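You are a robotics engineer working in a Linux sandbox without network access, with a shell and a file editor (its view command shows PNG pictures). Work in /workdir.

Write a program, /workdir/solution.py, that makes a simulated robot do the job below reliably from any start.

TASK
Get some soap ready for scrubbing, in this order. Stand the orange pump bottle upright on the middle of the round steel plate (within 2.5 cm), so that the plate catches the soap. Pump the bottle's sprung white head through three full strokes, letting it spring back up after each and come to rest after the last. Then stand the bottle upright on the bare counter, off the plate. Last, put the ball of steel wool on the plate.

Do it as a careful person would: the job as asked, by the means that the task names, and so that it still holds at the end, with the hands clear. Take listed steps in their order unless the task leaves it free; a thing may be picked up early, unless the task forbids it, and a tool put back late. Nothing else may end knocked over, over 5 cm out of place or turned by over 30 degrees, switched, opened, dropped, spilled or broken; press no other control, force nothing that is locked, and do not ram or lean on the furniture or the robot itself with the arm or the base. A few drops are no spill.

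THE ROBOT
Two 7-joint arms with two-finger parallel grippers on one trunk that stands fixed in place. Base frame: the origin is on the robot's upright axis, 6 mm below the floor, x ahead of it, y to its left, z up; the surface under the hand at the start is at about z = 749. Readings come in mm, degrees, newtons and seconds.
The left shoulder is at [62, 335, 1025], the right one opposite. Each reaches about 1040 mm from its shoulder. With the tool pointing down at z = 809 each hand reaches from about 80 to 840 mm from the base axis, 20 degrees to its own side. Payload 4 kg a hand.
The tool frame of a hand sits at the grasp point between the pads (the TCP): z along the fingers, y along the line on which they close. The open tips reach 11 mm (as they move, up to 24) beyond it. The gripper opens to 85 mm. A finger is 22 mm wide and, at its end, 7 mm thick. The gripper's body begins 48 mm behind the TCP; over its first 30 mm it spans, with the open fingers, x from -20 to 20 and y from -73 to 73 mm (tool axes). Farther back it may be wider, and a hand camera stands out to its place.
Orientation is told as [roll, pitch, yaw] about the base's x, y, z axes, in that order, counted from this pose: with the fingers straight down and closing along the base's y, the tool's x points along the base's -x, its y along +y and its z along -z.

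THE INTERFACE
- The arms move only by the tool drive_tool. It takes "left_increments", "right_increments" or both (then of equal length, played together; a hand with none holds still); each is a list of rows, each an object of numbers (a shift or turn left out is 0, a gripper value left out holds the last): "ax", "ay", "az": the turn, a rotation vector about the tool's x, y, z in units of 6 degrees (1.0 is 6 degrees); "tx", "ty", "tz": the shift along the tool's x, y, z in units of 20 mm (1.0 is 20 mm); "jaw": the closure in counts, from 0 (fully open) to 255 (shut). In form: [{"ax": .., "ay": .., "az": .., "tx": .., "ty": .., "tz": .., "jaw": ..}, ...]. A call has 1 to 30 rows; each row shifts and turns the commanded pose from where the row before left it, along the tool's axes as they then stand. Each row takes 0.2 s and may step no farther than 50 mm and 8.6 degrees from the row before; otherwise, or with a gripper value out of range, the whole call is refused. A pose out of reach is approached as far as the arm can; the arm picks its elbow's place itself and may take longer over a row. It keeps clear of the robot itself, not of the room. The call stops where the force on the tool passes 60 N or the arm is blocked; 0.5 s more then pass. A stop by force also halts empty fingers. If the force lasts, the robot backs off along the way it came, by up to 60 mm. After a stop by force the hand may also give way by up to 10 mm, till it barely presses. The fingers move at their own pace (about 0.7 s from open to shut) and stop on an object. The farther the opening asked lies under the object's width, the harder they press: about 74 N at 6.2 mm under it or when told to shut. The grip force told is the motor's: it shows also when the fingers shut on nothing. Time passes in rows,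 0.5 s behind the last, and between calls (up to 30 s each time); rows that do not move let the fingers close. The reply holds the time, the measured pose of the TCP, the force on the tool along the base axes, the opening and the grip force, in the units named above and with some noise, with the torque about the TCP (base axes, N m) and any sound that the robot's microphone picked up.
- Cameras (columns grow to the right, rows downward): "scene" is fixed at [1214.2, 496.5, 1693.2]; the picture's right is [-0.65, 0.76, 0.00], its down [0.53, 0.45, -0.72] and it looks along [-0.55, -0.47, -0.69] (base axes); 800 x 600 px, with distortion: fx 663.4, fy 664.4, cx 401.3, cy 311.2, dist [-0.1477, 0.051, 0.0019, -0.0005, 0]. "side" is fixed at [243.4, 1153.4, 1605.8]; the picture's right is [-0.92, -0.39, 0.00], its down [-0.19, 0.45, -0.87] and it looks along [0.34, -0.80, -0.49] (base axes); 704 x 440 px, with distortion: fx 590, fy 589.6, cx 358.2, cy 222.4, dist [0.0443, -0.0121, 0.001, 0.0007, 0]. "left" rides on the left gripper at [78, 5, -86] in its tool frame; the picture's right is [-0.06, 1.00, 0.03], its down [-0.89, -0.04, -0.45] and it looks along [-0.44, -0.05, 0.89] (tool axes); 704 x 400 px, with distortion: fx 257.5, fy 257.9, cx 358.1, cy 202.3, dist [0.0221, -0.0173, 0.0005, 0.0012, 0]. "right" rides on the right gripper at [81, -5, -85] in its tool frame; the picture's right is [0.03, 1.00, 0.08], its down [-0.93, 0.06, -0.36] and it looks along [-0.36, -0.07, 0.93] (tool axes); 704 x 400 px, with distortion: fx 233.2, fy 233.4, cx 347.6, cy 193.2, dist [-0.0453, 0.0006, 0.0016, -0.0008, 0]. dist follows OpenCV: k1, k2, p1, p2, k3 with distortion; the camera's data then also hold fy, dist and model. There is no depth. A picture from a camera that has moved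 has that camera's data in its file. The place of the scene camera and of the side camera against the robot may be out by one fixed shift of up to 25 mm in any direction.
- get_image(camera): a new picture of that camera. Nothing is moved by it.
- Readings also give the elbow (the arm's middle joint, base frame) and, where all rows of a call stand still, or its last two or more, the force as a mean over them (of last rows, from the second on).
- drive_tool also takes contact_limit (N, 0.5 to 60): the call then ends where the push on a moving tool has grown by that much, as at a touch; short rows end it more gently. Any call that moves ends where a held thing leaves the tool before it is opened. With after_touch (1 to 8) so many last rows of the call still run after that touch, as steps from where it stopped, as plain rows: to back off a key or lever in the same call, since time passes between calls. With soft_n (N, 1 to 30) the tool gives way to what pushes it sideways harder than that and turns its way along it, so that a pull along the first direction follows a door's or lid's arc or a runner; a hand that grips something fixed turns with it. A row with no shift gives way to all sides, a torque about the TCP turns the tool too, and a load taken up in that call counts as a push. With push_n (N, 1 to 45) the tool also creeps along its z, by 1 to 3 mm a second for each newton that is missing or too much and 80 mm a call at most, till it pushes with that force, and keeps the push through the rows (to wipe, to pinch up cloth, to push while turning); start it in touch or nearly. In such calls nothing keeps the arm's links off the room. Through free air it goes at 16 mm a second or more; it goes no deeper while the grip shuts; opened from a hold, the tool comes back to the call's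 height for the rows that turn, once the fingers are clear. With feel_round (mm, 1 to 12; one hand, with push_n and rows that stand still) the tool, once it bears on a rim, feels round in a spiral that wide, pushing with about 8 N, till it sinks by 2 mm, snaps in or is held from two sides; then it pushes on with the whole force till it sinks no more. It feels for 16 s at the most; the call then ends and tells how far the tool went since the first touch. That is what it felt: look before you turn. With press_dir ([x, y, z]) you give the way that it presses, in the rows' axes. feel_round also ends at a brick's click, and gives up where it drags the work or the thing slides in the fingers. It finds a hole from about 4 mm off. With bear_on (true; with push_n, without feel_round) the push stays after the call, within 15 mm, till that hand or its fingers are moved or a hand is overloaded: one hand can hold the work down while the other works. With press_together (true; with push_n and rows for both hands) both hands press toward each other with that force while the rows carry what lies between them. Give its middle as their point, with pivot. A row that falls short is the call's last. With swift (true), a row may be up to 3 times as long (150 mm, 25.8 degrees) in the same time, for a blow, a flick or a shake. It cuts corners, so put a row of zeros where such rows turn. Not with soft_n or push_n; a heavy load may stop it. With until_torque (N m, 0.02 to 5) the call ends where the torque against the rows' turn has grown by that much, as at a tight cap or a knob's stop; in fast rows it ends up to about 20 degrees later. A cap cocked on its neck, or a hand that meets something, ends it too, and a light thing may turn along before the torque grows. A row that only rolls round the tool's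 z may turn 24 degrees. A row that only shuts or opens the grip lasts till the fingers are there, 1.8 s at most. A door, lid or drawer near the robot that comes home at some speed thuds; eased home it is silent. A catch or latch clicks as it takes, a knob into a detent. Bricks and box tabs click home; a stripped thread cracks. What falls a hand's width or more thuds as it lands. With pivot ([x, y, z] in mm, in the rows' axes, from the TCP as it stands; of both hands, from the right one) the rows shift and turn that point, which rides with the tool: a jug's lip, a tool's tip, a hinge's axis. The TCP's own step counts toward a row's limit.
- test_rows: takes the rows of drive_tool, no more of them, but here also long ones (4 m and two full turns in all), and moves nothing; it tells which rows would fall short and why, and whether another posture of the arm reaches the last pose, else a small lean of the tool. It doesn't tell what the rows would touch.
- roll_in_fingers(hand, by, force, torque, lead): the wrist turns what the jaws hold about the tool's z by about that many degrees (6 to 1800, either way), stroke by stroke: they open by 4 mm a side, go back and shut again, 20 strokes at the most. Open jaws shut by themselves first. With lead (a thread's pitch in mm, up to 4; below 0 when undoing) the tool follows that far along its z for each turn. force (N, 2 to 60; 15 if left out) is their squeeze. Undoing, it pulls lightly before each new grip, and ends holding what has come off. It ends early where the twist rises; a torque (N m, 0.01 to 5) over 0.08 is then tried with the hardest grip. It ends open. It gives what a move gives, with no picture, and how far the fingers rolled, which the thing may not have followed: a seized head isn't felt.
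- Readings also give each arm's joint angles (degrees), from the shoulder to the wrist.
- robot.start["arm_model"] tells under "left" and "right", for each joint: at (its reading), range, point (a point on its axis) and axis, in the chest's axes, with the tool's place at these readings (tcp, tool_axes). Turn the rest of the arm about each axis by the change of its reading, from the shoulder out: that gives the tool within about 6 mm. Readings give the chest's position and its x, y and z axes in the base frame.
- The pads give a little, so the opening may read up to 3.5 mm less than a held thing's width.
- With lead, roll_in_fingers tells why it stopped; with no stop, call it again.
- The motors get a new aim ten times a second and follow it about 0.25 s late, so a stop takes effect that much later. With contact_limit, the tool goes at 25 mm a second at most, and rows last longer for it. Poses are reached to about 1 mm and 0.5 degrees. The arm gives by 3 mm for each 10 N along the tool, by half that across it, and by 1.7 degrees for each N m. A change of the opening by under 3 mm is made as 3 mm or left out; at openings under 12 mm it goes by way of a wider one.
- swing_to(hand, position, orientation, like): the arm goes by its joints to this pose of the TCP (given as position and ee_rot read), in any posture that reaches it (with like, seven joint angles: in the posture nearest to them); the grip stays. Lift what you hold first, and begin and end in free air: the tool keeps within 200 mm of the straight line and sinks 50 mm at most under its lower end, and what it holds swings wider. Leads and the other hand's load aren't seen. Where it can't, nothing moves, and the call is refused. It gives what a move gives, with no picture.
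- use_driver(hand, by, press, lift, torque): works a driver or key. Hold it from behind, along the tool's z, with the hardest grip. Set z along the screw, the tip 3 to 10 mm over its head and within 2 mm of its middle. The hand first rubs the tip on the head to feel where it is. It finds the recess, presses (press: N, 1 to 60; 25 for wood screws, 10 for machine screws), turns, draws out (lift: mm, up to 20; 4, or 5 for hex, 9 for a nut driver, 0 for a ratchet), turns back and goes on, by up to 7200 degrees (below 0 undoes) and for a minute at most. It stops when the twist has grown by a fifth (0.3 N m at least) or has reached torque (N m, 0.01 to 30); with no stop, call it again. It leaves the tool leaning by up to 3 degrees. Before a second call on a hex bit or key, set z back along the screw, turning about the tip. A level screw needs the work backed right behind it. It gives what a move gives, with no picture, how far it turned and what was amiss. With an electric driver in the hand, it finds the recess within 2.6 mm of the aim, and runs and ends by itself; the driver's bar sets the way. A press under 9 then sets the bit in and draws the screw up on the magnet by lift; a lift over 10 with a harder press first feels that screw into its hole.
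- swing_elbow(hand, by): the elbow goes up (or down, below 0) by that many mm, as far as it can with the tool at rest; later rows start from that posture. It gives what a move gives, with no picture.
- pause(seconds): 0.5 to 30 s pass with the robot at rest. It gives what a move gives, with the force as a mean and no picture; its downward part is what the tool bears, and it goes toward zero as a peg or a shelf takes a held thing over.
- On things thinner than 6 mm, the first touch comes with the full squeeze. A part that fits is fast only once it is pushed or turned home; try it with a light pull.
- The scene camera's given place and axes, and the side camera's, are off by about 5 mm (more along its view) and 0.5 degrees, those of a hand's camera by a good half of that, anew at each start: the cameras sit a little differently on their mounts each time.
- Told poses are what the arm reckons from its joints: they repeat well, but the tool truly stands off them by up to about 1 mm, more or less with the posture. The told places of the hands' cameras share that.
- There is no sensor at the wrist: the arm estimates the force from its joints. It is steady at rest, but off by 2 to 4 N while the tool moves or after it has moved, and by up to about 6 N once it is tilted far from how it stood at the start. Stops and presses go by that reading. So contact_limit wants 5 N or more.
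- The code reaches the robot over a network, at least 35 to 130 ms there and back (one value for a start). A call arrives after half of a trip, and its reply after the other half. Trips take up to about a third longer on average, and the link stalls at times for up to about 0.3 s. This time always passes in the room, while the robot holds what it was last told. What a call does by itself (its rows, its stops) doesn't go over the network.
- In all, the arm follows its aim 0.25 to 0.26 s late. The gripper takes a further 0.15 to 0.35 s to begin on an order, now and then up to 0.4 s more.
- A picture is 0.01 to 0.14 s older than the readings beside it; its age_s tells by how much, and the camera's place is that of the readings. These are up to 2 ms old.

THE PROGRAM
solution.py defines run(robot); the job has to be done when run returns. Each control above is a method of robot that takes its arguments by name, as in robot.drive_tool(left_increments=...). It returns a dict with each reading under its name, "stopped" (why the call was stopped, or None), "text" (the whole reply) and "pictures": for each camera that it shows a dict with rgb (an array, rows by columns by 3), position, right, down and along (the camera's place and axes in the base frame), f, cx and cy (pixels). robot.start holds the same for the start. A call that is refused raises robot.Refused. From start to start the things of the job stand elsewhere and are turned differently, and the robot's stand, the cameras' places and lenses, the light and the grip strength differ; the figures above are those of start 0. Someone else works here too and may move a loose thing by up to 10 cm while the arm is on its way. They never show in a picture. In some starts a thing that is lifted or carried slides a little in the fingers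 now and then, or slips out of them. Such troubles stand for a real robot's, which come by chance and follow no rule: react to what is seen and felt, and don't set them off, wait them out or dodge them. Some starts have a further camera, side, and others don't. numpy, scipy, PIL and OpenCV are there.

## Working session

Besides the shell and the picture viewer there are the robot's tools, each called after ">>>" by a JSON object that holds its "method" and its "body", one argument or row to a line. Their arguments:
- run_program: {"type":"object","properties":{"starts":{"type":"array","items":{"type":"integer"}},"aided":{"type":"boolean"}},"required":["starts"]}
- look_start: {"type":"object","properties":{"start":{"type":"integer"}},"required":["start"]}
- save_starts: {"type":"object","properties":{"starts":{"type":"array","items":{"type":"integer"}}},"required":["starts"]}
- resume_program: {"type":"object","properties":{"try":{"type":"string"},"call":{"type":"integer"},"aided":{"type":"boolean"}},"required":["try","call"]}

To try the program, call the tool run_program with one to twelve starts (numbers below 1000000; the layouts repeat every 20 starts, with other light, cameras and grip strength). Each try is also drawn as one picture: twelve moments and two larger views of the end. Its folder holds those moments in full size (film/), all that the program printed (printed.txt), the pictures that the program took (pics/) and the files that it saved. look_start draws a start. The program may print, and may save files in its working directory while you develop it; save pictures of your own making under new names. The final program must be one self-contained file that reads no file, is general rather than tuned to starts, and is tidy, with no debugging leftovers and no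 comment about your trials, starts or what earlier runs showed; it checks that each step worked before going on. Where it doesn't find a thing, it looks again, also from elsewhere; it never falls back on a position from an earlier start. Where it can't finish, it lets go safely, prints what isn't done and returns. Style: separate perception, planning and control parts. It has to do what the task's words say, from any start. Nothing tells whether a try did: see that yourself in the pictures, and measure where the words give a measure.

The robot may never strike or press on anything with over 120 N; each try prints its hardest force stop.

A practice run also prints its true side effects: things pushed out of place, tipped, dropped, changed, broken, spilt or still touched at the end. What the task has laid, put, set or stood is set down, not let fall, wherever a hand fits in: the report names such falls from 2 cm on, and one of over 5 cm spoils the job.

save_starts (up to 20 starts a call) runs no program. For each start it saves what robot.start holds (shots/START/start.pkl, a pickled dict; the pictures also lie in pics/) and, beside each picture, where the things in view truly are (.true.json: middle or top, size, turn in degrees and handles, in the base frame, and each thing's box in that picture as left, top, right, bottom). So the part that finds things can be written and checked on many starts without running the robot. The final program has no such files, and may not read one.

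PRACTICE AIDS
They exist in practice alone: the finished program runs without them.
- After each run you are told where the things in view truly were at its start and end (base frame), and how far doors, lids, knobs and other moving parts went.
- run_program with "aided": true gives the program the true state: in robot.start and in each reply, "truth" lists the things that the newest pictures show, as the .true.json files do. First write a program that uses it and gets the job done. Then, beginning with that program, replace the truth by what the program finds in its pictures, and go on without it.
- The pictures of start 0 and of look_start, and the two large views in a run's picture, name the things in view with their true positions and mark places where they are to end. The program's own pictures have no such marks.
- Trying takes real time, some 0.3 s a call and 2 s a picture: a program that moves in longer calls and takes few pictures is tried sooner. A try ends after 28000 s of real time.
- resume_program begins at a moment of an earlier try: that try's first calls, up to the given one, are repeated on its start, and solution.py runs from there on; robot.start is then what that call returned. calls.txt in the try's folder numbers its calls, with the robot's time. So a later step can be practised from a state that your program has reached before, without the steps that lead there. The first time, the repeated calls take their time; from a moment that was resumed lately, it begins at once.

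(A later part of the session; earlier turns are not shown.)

```bash
cd /workdir && wc -l src/*.py && cat src/0_head.py src/1_view.py src/2_bottle.py
```

```text
  328 src/0_head.py
  151 src/1_view.py
  143 src/2_bottle.py
  260 src/3_things.py
   91 src/5_arm.py
  286 src/6_plan.py
   72 src/7_link.py
  344 src/8_job.py
   68 src/debug.py
 1743 total
"""Pump soap onto a steel plate, put the bottle aside and lay the steel wool on the plate.

Perception turns pictures into a Scene, planning turns a Scene into collision-free arm motions,
and control carries them out and checks each step. Lengths are in mm, in the base frame.
The shapes below are nominal: each is multiplied by a scale that is measured in the pictures.
"""
import itertools
from contextlib import suppress
from dataclasses import dataclass, replace
from functools import cached_property

import cv2
import numpy as np
from scipy import ndimage
from scipy.optimize import minimize
from scipy.sparse.csgraph import dijkstra
from scipy.spatial.transform import Rotation

HANDS = ("left", "right")
ACROSS, UP = np.eye(3)[1:]
TOOL_DOWN = np.diag([-1.0, 1.0, -1.0])
OPEN = 85.0

BOTTLE_HEIGHTS = (0.0, 5.0, 87.0, 109.0, 120.0)
BOTTLE_RADII = (29.0, 31.7, 31.7, 13.5, 13.5)
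LABEL_HEIGHTS = (17.0, 70.0)
HEAD_BACK, HEAD_FRONT, HEAD_WIDTH = -9.5, 50.5, 20.5
HEAD_BOTTOM, HEAD_TOP, STROKE = 144.0, 154.0, 15.0
PLATE_RADIUS, PLATE_RIM, PLATE_FLOOR = 83.0, 14.3, 4.0
WOOL_RADIUS, WOOL_HEIGHT = 33.5, 32.0
CARTON_SIZE = (175.0, 90.0, 220.0)
COUNTER_SIZE = (1030.0, 431.0)
CLUTTER_HEIGHT, UNSEEN_HEIGHT = 48.0, 280.0

STROKES, ATTEMPTS, FRESH_STARTS = 3, 5, 3
STANDOFF, CARRY_HEIGHT, EASING, WOOL_SQUEEZE = 95.0, 40.0, 24.0, 0.68
PRESS_STANDOFF, PRESS_GAP, PRESS_STEP, STEADY_SAG = 65.0, 18.0, 2.5, 33.0
TOUCH_FORCE, GUARD_FORCE, STEADY_FORCE, PRESS_FORCE = 6.0, 10.0, 42.0, 48.0


class Failure(Exception):
    """A step could not be done."""


def unit(vector):
    return vector / np.linalg.norm(vector, axis=-1, keepdims=True)


def turn(axis, degrees):
    return Rotation.from_rotvec(np.multiply.outer(np.radians(degrees), axis)).as_matrix()


def bearing(vector):
    return np.degrees(np.arctan2(vector[1], vector[0]))


def apart(a, b):
    """Distance between two places as seen from above."""
    return np.linalg.norm(np.asarray(a)[..., :2] - np.asarray(b)[..., :2], axis=-1)


def tip_reach(width):
    """How far the finger tips stand beyond the TCP at an opening."""
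    return np.sqrt(57.0 ** 2 - (width / 2 - 5.5) ** 2) - 33.0


def from_segment(points, start, end):
    """Distance of points from a line segment as seen from above."""
    along = (end - start) * (1, 1, 0)
    share = np.clip((points - start) @ along / (along @ along + 1e-9), 0, 1)
    return apart(points, start + share[..., None] * along)


def circle(radius, count):
    angles = np.linspace(0, 2 * np.pi, count, endpoint=False)
    return radius * np.c_[np.cos(angles), np.sin(angles), np.zeros(count)]


def plane_grid(middle, half_x, half_y, cell, yaw=0.0):
    """A level grid of points round a middle; columns run along the yaw's direction."""
    x, y = np.meshgrid(*(cell * np.arange(-(half // cell), half // cell + 1) for half in (half_x, half_y)))
    return middle + np.stack([x, y, np.zeros_like(x)], axis=-1) @ turn(UP, yaw).T


def outside(*excess):
    """Signed distance from a convex shape, given how far points lie beyond each pair of its faces."""
    excess = np.stack(np.broadcast_arrays(*excess))
    return np.linalg.norm(np.maximum(excess, 0), axis=0) + np.minimum(excess.max(axis=0), 0)


def box_corners(low, high):
    return np.array(list(itertools.product(*zip(low, high))))


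def box_distance(points, low, high):
    return outside(*np.moveaxis(np.maximum(np.asarray(low) - points, points - np.asarray(high)), -1, 0))


# ---------------------------------------------------------------------------------------------
# The things
# ---------------------------------------------------------------------------------------------

BOTTLE_RINGS = np.array([circle(radius, 24) + UP * height for height, radius in zip(BOTTLE_HEIGHTS, BOTTLE_RADII)])
LABEL_STRIPS = np.array([[circle(max(BOTTLE_RADII), 18)[side] + UP * height for side in (strip, strip + 1)
                          for height in LABEL_HEIGHTS] for strip in range(-3, 3)])
HEAD_BOX = (HEAD_BACK, -HEAD_WIDTH / 2, HEAD_BOTTOM), (HEAD_FRONT, HEAD_WIDTH / 2, HEAD_TOP)


@dataclass
class Bottle:
    """The pump bottle. Its own axes run toward the nozzle, across it and from the foot to the head."""
    foot: np.ndarray
    axes: np.ndarray
    scale: float
    girth: float

    @property
    def radius(self):
        return max(BOTTLE_RADII) * self.girth

    @property
    def upright(self):
        return self.axes[2, 2] > np.cos(np.radians(7))

    @property
    def fallen(self):
        return abs(self.axes[2, 2]) < np.cos(np.radians(45))

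    @property
    def yaw(self):
        """Where the nozzle of a standing bottle points, or the head of a fallen one."""
        return bearing(self.axes[:, 2 if self.fallen else 0])

    def moved(self, foot, change):
        return replace(self, foot=foot, axes=change @ self.axes)

    def swung(self, pivot, twist, shift):
        """The bottle turned about a pivot by a rotation vector in degrees, and shifted."""
        change = Rotation.from_rotvec(twist, degrees=True).as_matrix()
        return self.moved(pivot + shift + change @ (self.foot - pivot), change)

    def righting(self):
        """The rotation vector that stands it up."""
        return Rotation.align_vectors([UP], [self.axes[:, 2]])[0].as_rotvec()

    def point(self, local):
        return self.foot + self.scale * np.asarray(local, float) @ self.axes.T

    def solids(self, eye):
        """Convex pieces from back to front, each with the number of its colour: body, head or label."""
        stretch = np.array([self.girth, self.girth, self.scale])
        rings, seen_from = self.point(BOTTLE_RINGS * stretch / self.scale), (eye - self.foot) @ self.axes / stretch
        facing = LABEL_STRIPS.mean(axis=1)[:, :2] @ seen_from[:2] > max(BOTTLE_RADII) ** 2
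        body = [(0, np.vstack(rings[:-1])), (0, np.vstack(rings[-2:]))]
        body += [(2, strip) for strip in self.point(LABEL_STRIPS[facing] * stretch / self.scale)]
        head = [(1, self.point(box_corners(*HEAD_BOX)))]
        return body + head if seen_from[2] > BOTTLE_HEIGHTS[-1] else head + body

    def extremes(self):
        rim = circle(self.radius / self.scale, 8)
        return self.point(np.r_[rim, rim + UP * BOTTLE_HEIGHTS[2], [(HEAD_FRONT, 0, HEAD_TOP)]])

    def distance(self, points):
        local = (points - self.foot) @ self.axes / self.scale
        height = local[..., 2]
        radius = self.girth / self.scale * np.interp(height, BOTTLE_HEIGHTS, BOTTLE_RADII)
        body = outside(apart(local, (0, 0)) - radius, np.maximum(-height, height - BOTTLE_HEIGHTS[-1]))
        return self.scale * np.minimum(body, box_distance(local, *HEAD_BOX))


@dataclass
class Disc:
    """A round thing that lies flat. Its profile lists shares of its height and of its radius there."""
    foot: np.ndarray
    radius: float
    height: float
    yaw, profile = 0.0, ()

    def moved(self, foot, _):
        return replace(self, foot=foot)

    def righting(self):
        return np.zeros(3)

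    def solids(self, _):
        rings = [circle(out * self.radius, 16) + up * self.height * UP for up, out in self.profile]
        return [(0, self.foot + np.vstack(rings))]

    def extremes(self):
        return self.foot + circle(self.radius, 8)

    def distance(self, points):
        height = points[..., 2] - self.foot[2]
        return outside(apart(points, self.foot) - self.radius, np.maximum(-height, height - self.height))


class Wool(Disc):
    profile = ((0, 0.6), (0.2, 0.9), (0.5, 1), (0.8, 0.9), (1, 0.6))


class Plate(Disc):
    profile = ((0, 0.8), (1, 1))

    def distance(self, points):
        hollow = np.minimum(0.8 * self.radius - apart(points, self.foot), points[..., 2] - self.foot[2] - PLATE_FLOOR)
        return np.maximum(super().distance(points), hollow)


@dataclass
class Carton:
    foot: np.ndarray
    yaw: float
    size: np.ndarray

    def solids(self, _):
        return [(0, self.foot + box_corners((-0.5, -0.5, 0), (0.5, 0.5, 1)) * self.size @ turn(UP, self.yaw).T)]

    def distance(self, points):
        local = (points - self.foot) @ turn(UP, self.yaw)
        return box_distance(local, self.size * (-0.5, -0.5, 0), self.size * (0.5, 0.5, 1))


@dataclass
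class Counter:
    """The counter top. Its own x runs to the right along the wall and its own y toward the wall."""
    middle: np.ndarray
    yaw: float
    length: float
    depth: float

    def to_local(self, points):
        return (points - self.middle) @ turn(UP, self.yaw)

    def to_base(self, local):
        return self.middle + np.asarray(local, float) @ turn(UP, self.yaw).T

    def grid(self, cell, margin=0):
        return plane_grid(self.middle, self.length / 2 + margin, self.depth / 2 + margin, cell, self.yaw)

    def inset(self, points):
        """How far points lie inside the counter's outline."""
        local = np.abs(self.to_local(points))
        return np.minimum(self.length / 2 - local[..., 0], self.depth / 2 - local[..., 1])

    def distance(self, points):
        return outside(-self.inset(points), points[..., 2] - self.middle[2])

    def room_distance(self, points):
        """Distance from the wall and its sockets, and from the unsurveyed room beside the counter."""
        x, y, z = np.moveaxis(self.to_local(points), -1, 0)
        wall = self.depth / 2 - y
        sockets = outside(wall - 35, 0.28 * self.length - x, z - 0.5 * self.depth)
        beyond_right = outside(0.53 * self.length - x, 0.14 * (0.6 * self.length - x) - y)
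        before_left = outside(x + 0.22 * self.length, y + 0.68 * self.depth)
        return np.min([wall, sockets, beyond_right, before_left, x + self.length / 2], axis=0)


@dataclass
class Clutter:
    """Whatever else lies on the counter, as a map of the distance from it."""
    counter: Counter
    cell: float
    gaps: np.ndarray

    def gap(self, points):
        x, y, _ = np.moveaxis(np.rint(self.counter.to_local(points) / self.cell).astype(int), -1, 0)
        rows, columns = self.gaps.shape
        return self.gaps[np.clip(y + rows // 2, 0, rows - 1), np.clip(x + columns // 2, 0, columns - 1)]

    def distance(self, points):
        return outside(self.gap(points), points[..., 2] - self.counter.middle[2] - CLUTTER_HEIGHT)


@dataclass
class Scene:
    counter: Counter
    bottle: Bottle
    plate: Disc = None
    wool: Disc = None
    carton: Carton = None
    clutter: Clutter = None

    def distance(self, points, without=()):
        """Distance from all that is known, but for the things named."""
        things = [thing for name, thing in vars(self).items() if thing is not None and name not in without]
        distances = [thing.distance(points) for thing in things] + [self.counter.room_distance(points)]
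        if self.clutter is None:
            distances.append(self.counter.distance(points - UP * UNSEEN_HEIGHT))
        return np.min(distances, axis=0)

    def lift(self, height):
        """Correct the height of the counter and of all that is on it."""
        self.counter.middle = self.counter.middle + height * UP
        for thing in filter(None, (self.bottle, self.plate, self.wool, self.carton)):
            thing.foot = thing.foot + height * UP

    def on_plate(self, place):
        return self.plate is not None and apart(place, self.plate.foot) < self.plate.radius

    def resting(self, place):
        """Where a thing's foot comes to rest at a place: on the plate's floor or on the counter."""
        return np.r_[place[:2], self.counter.middle[2] + PLATE_FLOOR * self.on_plate(place)]

    def bottle_centred(self):
        return self.bottle.upright and apart(self.bottle.foot, self.plate.foot) < 16

    def has_room(self, place):
        """Whether the bottle fits on bare counter at a place."""
        return min(self.distance(place + 5 * UP, ("bottle", "counter")), self.counter.inset(place)) > self.bottle.radius

    def bottle_aside(self):
        return self.bottle.upright and self.has_room(self.bottle.foot)

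    def wool_on_plate(self):
        return apart(self.wool.foot, self.plate.foot) < 0.9 * self.plate.radius - self.wool.radius


def displacement(before, after):
    """How far a thing has moved, a turn counting by the way that it makes 20 mm from its axis."""
    return max(apart(before.foot, after.foot), 40 * abs(np.sin(np.radians(after.yaw - before.yaw) / 2)))


def carried(thing, position, rotation, new_position, new_rotation):
    """A held thing after the tool has gone from one pose to another."""
    change = new_rotation @ rotation.T
    return thing.moved(new_position + change @ (thing.foot - position), change)


# ---------------------------------------------------------------------------------------------
# Perception
# ---------------------------------------------------------------------------------------------

def tool_pose(readings, hand):
    angles = Rotation.from_euler("xyz", readings[hand + "_ee_rot"], degrees=True)
    return np.array(readings[hand + "_position"], float), angles.as_matrix() @ TOOL_DOWN


class View:
    """A picture with its camera's geometry and a mask of what its own fingers leave visible."""

    def __init__(self, camera, picture, readings):
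        self.on_hand = camera in HANDS
        self.rgb = np.asarray(picture["rgb"], np.uint8)
        self.origin = np.array(picture["position"], float)
        self.axes = Rotation.from_matrix([picture["right"], picture["down"], picture["along"]]).as_matrix()
        self.focal = np.array([picture["f"], picture.get("fy", picture["f"])], float)
        self.centre = np.array([picture["cx"], picture["cy"]], float)
        self.distortion = np.array(picture.get("dist", [0] * 5), float)
        self.visible = np.ones(self.rgb.shape[:2], np.uint8)
        if self.on_hand:
            self._mask_fingers(*tool_pose(readings, camera), readings[camera + "_width"])

    def _mask_fingers(self, position, rotation, width):
        tip, gap = tip_reach(width), width / 2
        parts = ((11, ((gap, tip), (gap + 8, tip), (gap, tip - 45), (gap + 10, tip - 45))),
                 (19, ((gap, tip - 42), (gap + 28, tip - 40), (75, -66), (3, -66))),
                 (22, ((0, -48), (30, -48), (0, -66), (40, -66))))
        for (half, outline), side in itertools.product(parts, (-1, 1)):
            corners = np.array([(x, side * y, z) for y, z in outline for x in (-half, half)])
            pixels = self.project(position + corners @ rotation.T).astype(np.int32)
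            cv2.fillConvexPoly(self.visible, cv2.convexHull(pixels), 0)
        self.visible = cv2.erode(self.visible, round_kernel(11)) | (self.orange > 0.8)

    def project(self, points):
        local = (points - self.origin) @ self.axes.T
        flat = np.clip(local[..., :2] / np.maximum(local[..., 2:], 1e-3), -5, 5)
        x, y = flat[..., 0], flat[..., 1]
        k1, k2, p1, p2, k3 = self.distortion
        r2 = np.minimum(x * x + y * y, 1.3 * np.sum((self.centre / self.focal) ** 2))
        radial = 1 + r2 * (k1 + r2 * (k2 + r2 * k3))
        bent = np.stack([x * radial + 2 * p1 * x * y + p2 * (r2 + 2 * x * x),
                         y * radial + 2 * p2 * x * y + p1 * (r2 + 2 * y * y)], axis=-1)
        return bent * self.focal + self.centre

    def rays(self, pixels):
        bent = (np.reshape(pixels, (-1, 1, 2)) - self.centre) / self.focal
        flat = cv2.undistortPointsIter(bent, np.eye(3), self.distortion, None, None, (3, 40, 1e-7))[:, 0]
        return unit(np.c_[flat, np.ones(len(flat))] @ self.axes)

    def sample(self, image, points):
        """The values of an image of this view at a two-dimensional array of points."""
        pixels = self.project(points).astype(np.float32)
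        return cv2.remap(image.astype(np.float32), pixels[..., 0], pixels[..., 1], cv2.INTER_LINEAR)

    def sees(self, points):
        return self.sample(self.visible, points) > 0.99

    def free_of(self, things):
        """A mask of the pixels that none of some things covers."""
        mask = np.ones_like(self.visible)
        for _, points in itertools.chain(*(thing.solids(self.origin) for thing in things if thing)):
            cv2.fillConvexPoly(mask, cv2.convexHull(self.project(points).astype(np.int32)), 0)
        return cv2.erode(mask, round_kernel(4))

    @cached_property
    def orange(self):
        """How orange each pixel is, from 0 to 1. Glare makes orange paler and yellower; a warm cast tints all grey."""
        hue, saturation, value = cv2.split(cv2.cvtColor(blur(self.rgb, 0.7) / 255, cv2.COLOR_RGB2HSV))
        glare = ramp(value, 0.82, 0.97)
        off_hue = np.abs((hue - 11 - 4 * glare + 180) % 360 - 180) - 5 * glare
        cast = np.clip(1 - np.median((self.rgb[..., 2] + 1.0) / (self.rgb[..., 0] + 1.0)), 0, 0.25)
        saturation += 0.09 * glare - 0.8 * cast * (1 - glare)
        return ramp(off_hue, 23, 15) * ramp(saturation, 0.21, 0.39) * ramp(value, 0.1, 0.2)


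class Window:
    """A square piece of a view round a place, in which the outlines of solids are scored."""

    def __init__(self, view, middle, half, cell, evidence):
        along = unit(middle - view.origin)
        right = unit(np.cross(view.axes[1], along))
        self.origin, self.axes = view.origin, np.array([right, np.cross(along, right), along])
        self.zoom, self.centre = np.linalg.norm(middle - view.origin) / cell, int(half // cell)
        grid = middle + plane_grid(0, half, half, cell) @ self.axes
        self.visible = view.sees(grid).astype(np.float32)
        self.gains = [gain * self.visible for gain in evidence(view, grid)]
        self.weight = cell ** 2 * (1.0 if view.on_hand else 0.2)

    def masks(self, thing):
        canvas = np.zeros(self.visible.shape, np.uint8)
        for colour, points in thing.solids(self.origin):
            local = (points - self.origin) @ self.axes.T
            pixels = local[:, :2] / np.maximum(local[:, 2:], 10) * self.zoom + self.centre
            cv2.fillConvexPoly(canvas, cv2.convexHull((16 * pixels).astype(np.int32)), colour + 1, shift=4)
        return [canvas == colour + 1 for colour in range(len(self.gains))]


def score(windows, thing):
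    return sum(window.weight * float(gain[mask].sum())
               for window in windows for gain, mask in zip(window.gains, window.masks(thing)))


def agreement(windows, thing):
    """The mean gain over what is visible of a thing's first colour."""
    masks = [(window, window.masks(thing)[0]) for window in windows]
    return (sum(window.weight * window.gains[0][mask].sum() for window, mask in masks)
            / (sum(window.weight * window.visible[mask].sum() for window, mask in masks) + 100))


def climb(merit, steps):
    """The nearby changes, of about the sizes given, that make a merit largest."""
    steps = np.array(steps, float)
    options = {"initial_simplex": np.vstack([np.zeros(len(steps)), np.eye(len(steps))]), "xatol": 0.03, "fatol": np.inf}
    return steps * minimize(lambda change: -merit(change * steps), 0 * steps, method="Nelder-Mead", options=options).x


def ramp(value, none, full):
    return np.clip((value - none) / (full - none), 0, 1)


def round_kernel(radius):
    return cv2.getStructuringElement(cv2.MORPH_ELLIPSE, (2 * int(radius) + 1,) * 2)


def blur(image, sigma):
    return cv2.GaussianBlur(image.astype(np.float32), (0, 0), sigma)


def cell_size(grid):
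    return np.linalg.norm(grid[0, 1] - grid[0, 0])


def patch_middles(mask, count):
    """The middles of the largest connected patches of a mask."""
    closed = cv2.morphologyEx(mask.astype(np.uint8), cv2.MORPH_CLOSE, round_kernel(4))
    _, _, stats, middles = cv2.connectedComponentsWithStats(closed)
    areas = stats[1:, cv2.CC_STAT_AREA]
    return [middles[1 + index] for index in np.argsort(-areas)[:count] if areas[index] > 50]


def peaks(values, grid, count, spacing):
    """The places of the highest values, no two of them close together, each with its value."""
    values, grid, found = np.array(values, float).ravel(), grid.reshape(-1, 3), []
    while len(found) < count and np.isfinite(values.max()):
        found.append((grid[np.argmax(values)], values.max()))
        values[apart(grid, found[-1][0]) < spacing] = -np.inf
    return found


def bottle_evidence(view, grid):
    """The gains for showing the body, the head and the label at each point."""
    orange, pale = view.sample(view.orange, grid), view.sample(view.rgb.min(axis=2), grid)
    pale /= np.percentile(pale, 99.5) + 1
    return [2 * orange - 1,
            1.6 * ramp(pale, 0.62, 0.85) * (1 - orange) - 0.8,
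            0.6 * ramp(pale, 0.4, 0.7) - 0.7 * orange - 0.3]


def bottle_windows(views, bottle, cell=1.0):
    return [Window(view, bottle.point((0, 0, 85)), 125 * bottle.scale, cell, bottle_evidence) for view in views]


def best_yaw(windows, bottle, trust):
    """The bottle with its nozzle turned to where it fits best; each degree of turning costs some trust."""
    turned = {angle: bottle.moved(bottle.foot, turn(UP, angle)) for angle in range(-180, 180, 15)}
    return turned[max(turned, key=lambda angle: score(windows, turned[angle]) - trust * min(abs(angle), 60))]


def size_bottle(views, guess):
    """Fit an upright bottle's place, height and size to several views."""
    def changed(by):
        foot = guess.foot + by[:3] - 80 * by[3] * UP
        return Bottle(foot, turn(UP, guess.yaw + by[5]), guess.scale + by[3], guess.girth + by[4])

    def merit(bottle):
        return score(windows, bottle) - 1e5 * (bottle.girth - bottle.scale) ** 2

    for step in (10, 4, 2):
        windows = bottle_windows(views, guess)
        guess = best_yaw(windows, guess, 1)
        guess = changed(climb(lambda by: merit(changed(by)), step * np.array([1, 1, 1, 0.01, 0.01, 1.5])))
    return guess


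def prominence(views, bottle):
    """How much more orange the bottle's place is than its surroundings."""
    windows = bottle_windows(views, bottle, 3.0)
    bottle = best_yaw(windows, bottle, 0)
    return agreement(windows, bottle) - agreement(windows, replace(bottle, girth=2.5 * bottle.girth))


def find_bottle(views, lowest, highest):
    """Find an upright bottle of unknown size, its foot between two heights, where orange patches agree."""
    sights = [(view.origin, view.rays(middle)[0]) for view in views for middle in patch_middles(view.orange > 0.8, 4)]
    feet = []
    for (first, ray_a), (second, ray_b) in itertools.combinations(sights, 2):
        depths = np.linalg.lstsq(np.c_[ray_a, -ray_b], second - first, rcond=None)[0]
        a, b = first + depths[0] * ray_a, second + depths[1] * ray_b
        foot = (a + b) / 2 - 58 * UP
        meet = np.linalg.norm(first - second) > 80 and depths.min() > 80 and np.linalg.norm(a - b) < 60
        if meet and lowest < foot[2] < highest and foot[0] > 0 and all(np.linalg.norm(foot - old) > 15 for old in feet):
            feet.append(foot)
    guesses = [Bottle(foot, np.eye(3), 1.05, 1.05) for foot in feet]
    for guess in sorted(guesses, key=lambda guess: -prominence(views, guess))[:3]:
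        bottle = size_bottle(views, guess)
        witnesses = sum(agreement([window], bottle) > 0.3 for window in bottle_windows(views, bottle))
        if witnesses > 1 and 0.75 < bottle.scale < 1.35 and abs(bottle.girth - bottle.scale) < 0.2:
            return bottle
    return None


def orange_places(views, scene, grid, height):
    """The places on a grid over which the views show most orange at a height."""
    level, spread = grid + height * UP, 0.6 * scene.bottle.radius / cell_size(grid)
    orange = sum(view.sample(view.orange, level) for view in views) / (sum(view.sees(level) for view in views) + 0.3)
    return [place for place, _ in peaks(blur(orange, spread), grid, 3, 55)]


def slide_bottle(views, scene, guess):
    """Slide and turn the bottle over what it rests on till it fits the views."""
    def changed(by):
        foot = guess.foot + (*by[:2], 0)
        return guess.moved(scene.resting(foot) if guess.upright else foot, turn(UP, by[2]))

    if guess.upright:
        guess = replace(guess, axes=turn(UP, guess.yaw))
    windows = bottle_windows(views, guess)
    for step in (8, 3):
        guess = best_yaw(windows, guess, 10) if guess.upright else guess
        guess = changed(climb(lambda by: score(windows, changed(by)) - 5 * abs(by[2]), (step, step, 1.5 * step)))
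    return guess


def tilt_bottle(views, scene, guess):
    """Fit the bottle in any attitude, with its lowest point about on the counter."""
    def changed(by):
        return guess.swung(guess.point((0, 0, 70)), by[3:], by[:3])

    def merit(bottle):
        return score(windows, bottle) - 4 * (bottle.extremes()[:, 2].min() - scene.counter.middle[2] - 2) ** 2

    windows = bottle_windows(views, guess, 1.5)
    for step in (9, 4):
        guess = changed(climb(lambda by: merit(changed(by)), [step] * 6))
    return guess


def lay_bottle(views, scene, place, heading):
    """Fit the bottle lying at a place with about a given heading, trying all sides that it may lie on."""
    bottle, middle = scene.bottle, place + scene.bottle.radius * UP
    attitudes = [turn(UP, heading + off) @ turn(ACROSS, 90) @ turn(UP, roll)
                 for off in range(-36, 37, 18) for roll in range(0, 360, 30)]
    windows = [Window(view, middle, 150 * bottle.scale, 2.0, bottle_evidence) for view in views]
    for _ in range(2):
        guesses = [replace(bottle, foot=middle - 55 * bottle.scale * axes[:, 2], axes=axes) for axes in attitudes]
        bottle = tilt_bottle(views, scene, max(guesses, key=lambda guess: score(windows, guess)))
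        middle = bottle.point((0, 0, 55))
    return bottle


def best_bottle(views, fits, enough):
    """Of the fits whose body is orange enough, the one that explains most of the views, upright in doubt; or None."""
    def merit(fit):
        explained = sum(score([window], fit) / window.zoom ** 2 for window in bottle_windows(views, fit))
        return explained * (1 + 0.1 * fit.upright)

    return max((fit for fit in fits if agreement(bottle_windows(views, fit), fit) > enough), key=merit, default=None)


def find_known_bottle(views, grid, scene):
    """Find the bottle, whose size is known, anywhere on a grid: standing, leaning on something or lying."""
    def propped(fit):
        return not fit.upright and scene.distance(fit.extremes(), ("bottle", "counter")).min() < 12

    known = scene.bottle
    standing = [slide_bottle(views, scene, replace(known, foot=scene.resting(place), axes=np.eye(3)))
                for place in [known.foot, *orange_places(views, scene, grid, 60 * known.scale)]]
    tilted = [tilt_bottle(views, scene, fit) for fit in standing]
    lying = [lay_bottle(views, scene, place, heading)
             for place in orange_places(views, scene, grid, known.radius) for heading in range(0, 360, 90)]
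    return best_bottle(views, [*standing, *filter(propped, tilted), *(fit for fit in lying if fit.fallen)], 0.28)


def find_held_bottle(view, bottle, position, rotation):
    """The bottle as it hangs in the fingers of a tool, where it may have slid and swung."""
    def changed(by):
        return bottle.swung(position, by[3] * rotation[:, 1], by[:3])

    windows = bottle_windows([view], bottle)
    return changed(climb(lambda by: score(windows, changed(by)) - by ** 2 @ (2, 2, 2, 0.6), (4, 4, -6, 8)))
```

```bash
cd /workdir && cat src/8_job.py
```

```text
class Job:
    """The steps of the job. Each one looks at its result and is repeated until that is right."""

    def __init__(self, robot):
        self.link = Link(robot)
        self.arms = {hand: Arm(hand, robot.start) for hand in HANDS}
        self.views = [View(camera, picture, robot.start) for camera, picture in robot.start["pictures"].items()]
        self.scene = None
        self.held = self.taken_from = None
        self.strokes = 0

    def planner(self):
        return Planner(self.arms, self.scene, {hand: self.link.joints(hand) for hand in HANDS},
                       {hand: self.link.width(hand) for hand in HANDS})

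    def swing(self, hand, path):
        """Follow postures in short swings, or by rows where the robot finds no swing."""
        arm = self.arms[hand]
        for start, end in zip(path, path[1:]):
            pieces = int(np.abs((end - start) / (1, 1, 1, 1, 1.5, 1.5, 3)).max() / 0.9) + 1
            for joints in np.linspace(start, end, pieces + 1)[1:]:
                try:
                    arrived = self.link.swing(hand, *arm.pose(joints), joints)
                except self.link.robot.Refused:
                    arrived = self.link.follow(hand, *arm.pose(np.linspace(self.link.joints(hand), joints, 9)[1:]), 30)
                if not arrived:
                    raise Failure(f"the {hand} arm was held up on its way")

    def go_to(self, reach):
        self.swing(other_hand(reach.hand), self.planner().make_way(reach))
        self.swing(reach.hand, self.planner().path(reach.hand, reach.joints))

    def withdraw(self, hand, distance=STANDOFF):
        self.link.shift(hand, -distance * self.link.pose(hand)[1][:, 2], 12)

    def look_at(self, place, distance):
        reach = self.planner().viewpoint(place, distance)
        self.go_to(reach)
        return self.link.view(reach.hand)

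    def look_along_counter(self, shares):
        counter = self.scene.counter
        return [self.look_at(counter.to_base((share * counter.length, 0, 0)), 1.2 * counter.depth) for share in shares]

    def get_bearings(self):
        """Find the bottle and the counter before the arms go anywhere; at most the wrists turn to see more."""
        height = min(self.link.pose(hand)[0][2] for hand in HANDS)
        for attempt in range(4):
            for hand in HANDS:
                joints = self.link.joints(hand)
                if attempt:
                    self.swing(hand, [joints, np.r_[joints[:6], joints[6] - np.copysign(0.8, joints[6])]])
                self.link.set_jaws(hand, 0)
                self.views.append(self.link.view(hand))
            self.scene = first_sight(self.views, height - 560, height - 120)
            if self.scene is not None:
                return
        raise Failure("the bottle and the counter are not to be seen")

    def survey(self):
        self.get_bearings()
        for shares in ((0.3, 0.0, -0.3), (-0.15, 0.15), (0.42, -0.42)):
            self.views += self.look_along_counter(shares)
            self.scene = survey_scene(self.views, self.scene)
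            if self.scene.plate is not None and self.scene.wool is not None:
                return
        raise Failure("the plate or the steel wool is not to be seen")

    def review(self, views):
        """Update the places of the job's things from some views and name those that were found."""
        found = []
        for name in ("bottle", "plate", "wool"):
            thing = find_again(views, self.scene, name)
            if thing is not None:
                setattr(self.scene, name, thing)
                found.append(name)
        return found

    def look_again(self):
        """After a setback, check the places of all things that have been found."""
        scene = self.scene
        if scene is not None and scene.clutter is not None:
            views = self.look_along_counter((0.36, 0.05, -0.26))
            scene.carton = find_carton(views, scene.counter, scene.bottle.scale) or scene.carton
            self.review(views)

    def feel_counter(self):
        """Touch the counter lightly, as the cameras give its height only roughly, and see that the place was bare."""
        for _ in range(2):
            reach = self.planner().probe()
            self.link.set_jaws(reach.hand, 0)
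            self.go_to(reach)
            above = reach.position + 16 * UP
            near = self.link.follow(reach.hand, [above], [reach.rotation], 5, contact_limit=GUARD_FORCE)
            touched = near and not self.link.shift(reach.hand, -32 * UP, 1.2, contact_limit=TOUCH_FORCE)
            error = (self.link.pose(reach.hand)[0] - reach.position)[2]
            self.withdraw(reach.hand, PRESS_STANDOFF)
            self.review(self.look_along_counter((0.15, -0.2)))
            tips = reach.position + tip_reach(0) * reach.rotation[:, 2]
            if touched and abs(error) < 13 and self.scene.distance(tips, ("counter",)) > 10:
                self.scene.lift(error)
                return

    def glance(self, name, view):
        """Update a thing's place from one view and tell whether it was seen."""
        thing = track(view, self.scene, name)
        if thing is not None:
            setattr(self.scene, name, thing)
        return thing is not None

    def search(self, name):
        """Find a thing anew: from either side of its last place, and then from all along the counter."""
        counter, views = self.scene.counter, []
        last = np.clip(counter.to_local(getattr(self.scene, name).foot)[0] / counter.length, -0.25, 0.25)
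        for shares in ((last + 0.12, last - 0.12), (-0.35, 0.0, 0.4)):
            views += self.look_along_counter(shares)
            if name in self.review(views):
                return
        raise Failure(f"the {name} is not to be seen on the counter")

    def locate(self, name, view):
        """Make sure of a thing's place: a view that shows it where it should be will do, else it is searched for."""
        expected = getattr(self.scene, name)
        if not (self.glance(name, view) and displacement(expected, getattr(self.scene, name)) < 20):
            self.search(name)

    def approach(self, name, plan, stops):
        """Bring a hand to a thing, looking at each stop on the way, and begin anew if the thing has moved."""
        for _ in range(ATTEMPTS):
            planned, reach = getattr(self.scene, name), plan(self.planner())
            self.go_to(reach)
            self.link.set_jaws(reach.hand, reach.opening)
            for back in stops:
                aimed = getattr(self.scene, name)
                aim = reach.moved(planned, aimed)
                arrived = self.link.follow(aim.hand, [aim.position - back * aim.rotation[:, 2]], [aim.rotation], 5,
                                           contact_limit=GUARD_FORCE)
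                seen = self.glance(name, self.link.view(aim.hand))
                found = getattr(self.scene, name)
                in_place = displacement(planned, found) < 25 and displacement(aimed, found) < 9 + back / 6
                if not (arrived and seen and in_place):
                    break
            else:
                return aim
            self.withdraw(aim.hand, stops[0] + (self.link.pose(aim.hand)[0] - aim.position) @ aim.rotation[:, 2])
            self.search(name)
        raise Failure(f"the hand does not get to the {name}")

    def holds(self):
        grip = self.held
        return self.link.squeeze(grip.hand) > 1.5 and abs(self.link.width(grip.hand) - grip.span) < 6

    def take(self, name, goals):
        """Grip a thing so that it can be carried to one of the goals; tell whether it is held."""
        grip = self.approach(name, lambda planner: planner.pick(name, goals(planner)), (STANDOFF, 48, 0))
        self.link.set_jaws(grip.hand, 0 if name == "bottle" else grip.span)
        self.held, self.taken_from = grip, (name, self.scene.resting(getattr(self.scene, name).foot))
        return self.holds()

    def bring(self, name, goals):
        """Bring the held thing over one of some goals and return that goal."""
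        hand, thing = self.held.hand, getattr(self.scene, name)
        position, rotation = self.link.pose(hand)
        route = self.planner().carry(name, replace(self.held, position=position, rotation=rotation), goals)
        positions, rotations = route.poses(position - thing.foot, rotation)
        self.link.follow(hand, positions[1:-1], rotations[1:-1], 14)
        setattr(self.scene, name, carried(thing, position, rotation, *self.link.pose(hand)))
        return route.feet[-1]

    def check_goal(self, name, goal, wary):
        """Look down past the held thing and return its goal as it is now, or None if that is no longer under it."""
        scene, hand = self.scene, self.held.hand
        view, for_plate = self.link.view(hand), scene.on_plate(goal)
        if name == "bottle":
            scene.bottle = find_held_bottle(view, scene.bottle, *self.link.pose(hand))
        if not self.glance("plate", view) and for_plate and wary:
            raise Failure("the plate is not where it was")
        if for_plate:
            goal = scene.resting(scene.plate.foot)
        else:
            self.glance("wool", view)
        return goal if apart(goal, getattr(scene, name).foot) < 25 and (for_plate or scene.has_room(goal)) else None

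    def lower(self, name, goal):
        """Right the held thing, lower it onto a goal till it touches and tell whether it came all the way down."""
        hand, thing = self.held.hand, getattr(self.scene, name)
        position, rotation = self.link.pose(hand)
        righting, height = Rotation.from_rotvec(thing.righting()).as_matrix(), max(thing.foot[2] - goal[2], EASING)
        self.link.follow(hand, [goal + height * UP + righting @ (position - thing.foot)], [righting @ rotation], 8)
        if self.link.shift(hand, (EASING - height) * UP, 5, contact_limit=GUARD_FORCE):
            self.link.shift(hand, -(EASING + 1) * UP, 1.2, contact_limit=TOUCH_FORCE)
        setattr(self.scene, name, carried(thing, position, rotation, *self.link.pose(hand)))
        return getattr(self.scene, name).foot[2] - goal[2] < 7

    def carry(self, name, goals, wary):
        """Set the held thing down at one of the goals and tell whether it got there; else it is put back.

        A thing that touches down early twice, over a goal that looks right, has slid down in the fingers.
        """
        with suppress(Failure):
            for _ in range(ATTEMPTS):
                goal = self.bring(name, goals(self.planner()))
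                for second_try in (False, True):
                    if not self.holds():
                        return False
                    goal = self.check_goal(name, goal, wary)
                    if goal is None:
                        break
                    if self.lower(name, goal) or second_try:
                        return True
        self.put_back()
        return False

    def put_back(self):
        """Set the held thing down where it was taken from or, if the arm cannot get there, right below."""
        name, origin = self.taken_from
        if self.holds():
            with suppress(Failure):
                self.bring(name, [(origin, 0.0)])
            self.lower(name, self.scene.resting(getattr(self.scene, name).foot))

    def let_go(self):
        grip, self.held = self.held, None
        self.link.set_jaws(grip.hand, grip.opening)
        self.withdraw(grip.hand)

    def move(self, name, goals, done):
        """Take a thing to one of the goals, again and again until the scene looks as it should."""
        for attempt in range(ATTEMPTS):
            placed = self.take(name, goals) and self.carry(name, goals, wary=attempt == 0)
            hand = self.held.hand
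            self.let_go()
            if placed:
                view = self.link.view(hand)
                self.locate(name, view)
                if self.scene.on_plate(getattr(self.scene, name).foot):
                    self.locate("plate", view)
            else:
                self.search(name)
            if done():
                return
        raise Failure(f"the {name} does not stay in its place")

    def stand_bottle_on_plate(self):
        self.move("bottle", Planner.plate_middle, self.scene.bottle_centred)

    def press(self, hand):
        """Push the head down step by step till it stops, let it spring back and tell whether that was a full stroke.

        A stretched arm sags too far to hold a large force, so it ends a stiff pump's stroke with one short push.
        """
        (start, rotation), length = self.link.pose(hand), STROKE * self.scene.bottle.scale
        ordered, made, push = np.zeros((3, 3))
        unloaded, depths, touch, full = self.link.upward_force(hand), [-np.inf, 0.0], np.inf, False
        while depths[-1] < PRESS_GAP + 2 * length:
            step = np.r_[np.clip(-0.7 * made[:2], -1.5, 1.5), -PRESS_STEP]
            if not self.link.shift(hand, step, 5):
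                full = depths[-1] - touch > 0.9 * length
                break
            ordered, made = ordered + step, self.link.pose(hand)[0] - start
            force, sag = self.link.upward_force(hand) - unloaded, ordered - made
            depths.append(-made[2])
            touch = min(touch, depths[-1]) if sag[2] < -1.5 else np.inf
            stalled, remaining = depths[-1] - depths[-3] < 0.8, np.clip(touch + length - depths[-1], 0, length)
            strained = force > STEADY_FORCE or np.linalg.norm(sag) > STEADY_SAG
            if strained and not stalled:
                push = sag * np.clip(PRESS_FORCE / max(force, 1) - 1, 0, 1) - remaining * UP
            if strained or (stalled and remaining < 0.25 * length):
                full = depths[-1] - min(touch, PRESS_GAP) > (0.5 if stalled else 0.2) * length
                break
        self.link.shift(hand, [push, push, push, -ordered], 5)
        self.link.follow(hand, [start + max(8 - touch, 0) * UP], [rotation], 5)
        self.link.call("pause", seconds=2)
        return full

    def pump(self):
        for _ in range(ATTEMPTS):
            if not self.scene.bottle_centred():
                self.stand_bottle_on_plate()
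            aim = self.approach("bottle", Planner.press, (PRESS_STANDOFF, PRESS_GAP))
            aimed = self.scene.bottle
            while self.strokes < STROKES:
                view = self.link.view(aim.hand)
                self.glance("plate", view)
                in_place = self.glance("bottle", view) and displacement(aimed, self.scene.bottle) < 8
                if not (in_place and self.scene.bottle_centred() and self.press(aim.hand)):
                    break
                self.strokes += 1
            self.withdraw(aim.hand, PRESS_STANDOFF)
            if self.strokes == STROKES:
                return
            self.search("bottle")
        raise Failure(f"only {self.strokes} full strokes were made")

    def stand_bottle_aside(self):
        self.move("bottle", Planner.bare_places, self.scene.bottle_aside)

    def lay_wool_on_plate(self):
        self.move("wool", Planner.plate_middle, self.scene.wool_on_plate)

    def check_result(self):
        """Look at the bottle once more, as it was out of sight while the wool was fetched."""
        scene, placed = self.scene, self.scene.bottle
        self.locate("bottle", self.look_at(placed.foot, scene.counter.depth))
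        if scene.bottle.fallen or (displacement(placed, scene.bottle) > 20 and not scene.bottle_aside()):
            self.stand_bottle_aside()
            self.search("wool")
            if not scene.wool_on_plate():
                self.lay_wool_on_plate()

    def clear_hands(self):
        """Set down whatever is still held and draw both arms back."""
        if self.held is not None:
            self.put_back()
            self.let_go()
        for hand in HANDS if self.scene is not None else ():
            self.swing(hand, self.planner().retreat(hand, self.link.joints(other_hand(hand))))


def run(robot):
    job = Job(robot)
    steps = [("find the things", job.survey),
             ("feel the counter's height", job.feel_counter),
             ("stand the bottle on the plate", job.stand_bottle_on_plate),
             ("pump three full strokes", job.pump),
             ("stand the bottle on the bare counter", job.stand_bottle_aside),
             ("put the steel wool on the plate", job.lay_wool_on_plate),
             ("check the result", job.check_result)]
    for setbacks in range(FRESH_STARTS):
        try:
            if setbacks:
                job.look_again()
            while steps:
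                steps[0][1]()
                print("Done:", steps.pop(0)[0])
        except Exception as reason:
            print(f"Could not {steps[0][0]}: {reason}")
        try:
            job.clear_hands()
        except Exception as reason:
            print(f"Could not draw the arms back: {reason}")
        if not steps:
            return
    print("Not done:", "; ".join(title for title, _ in steps))
```

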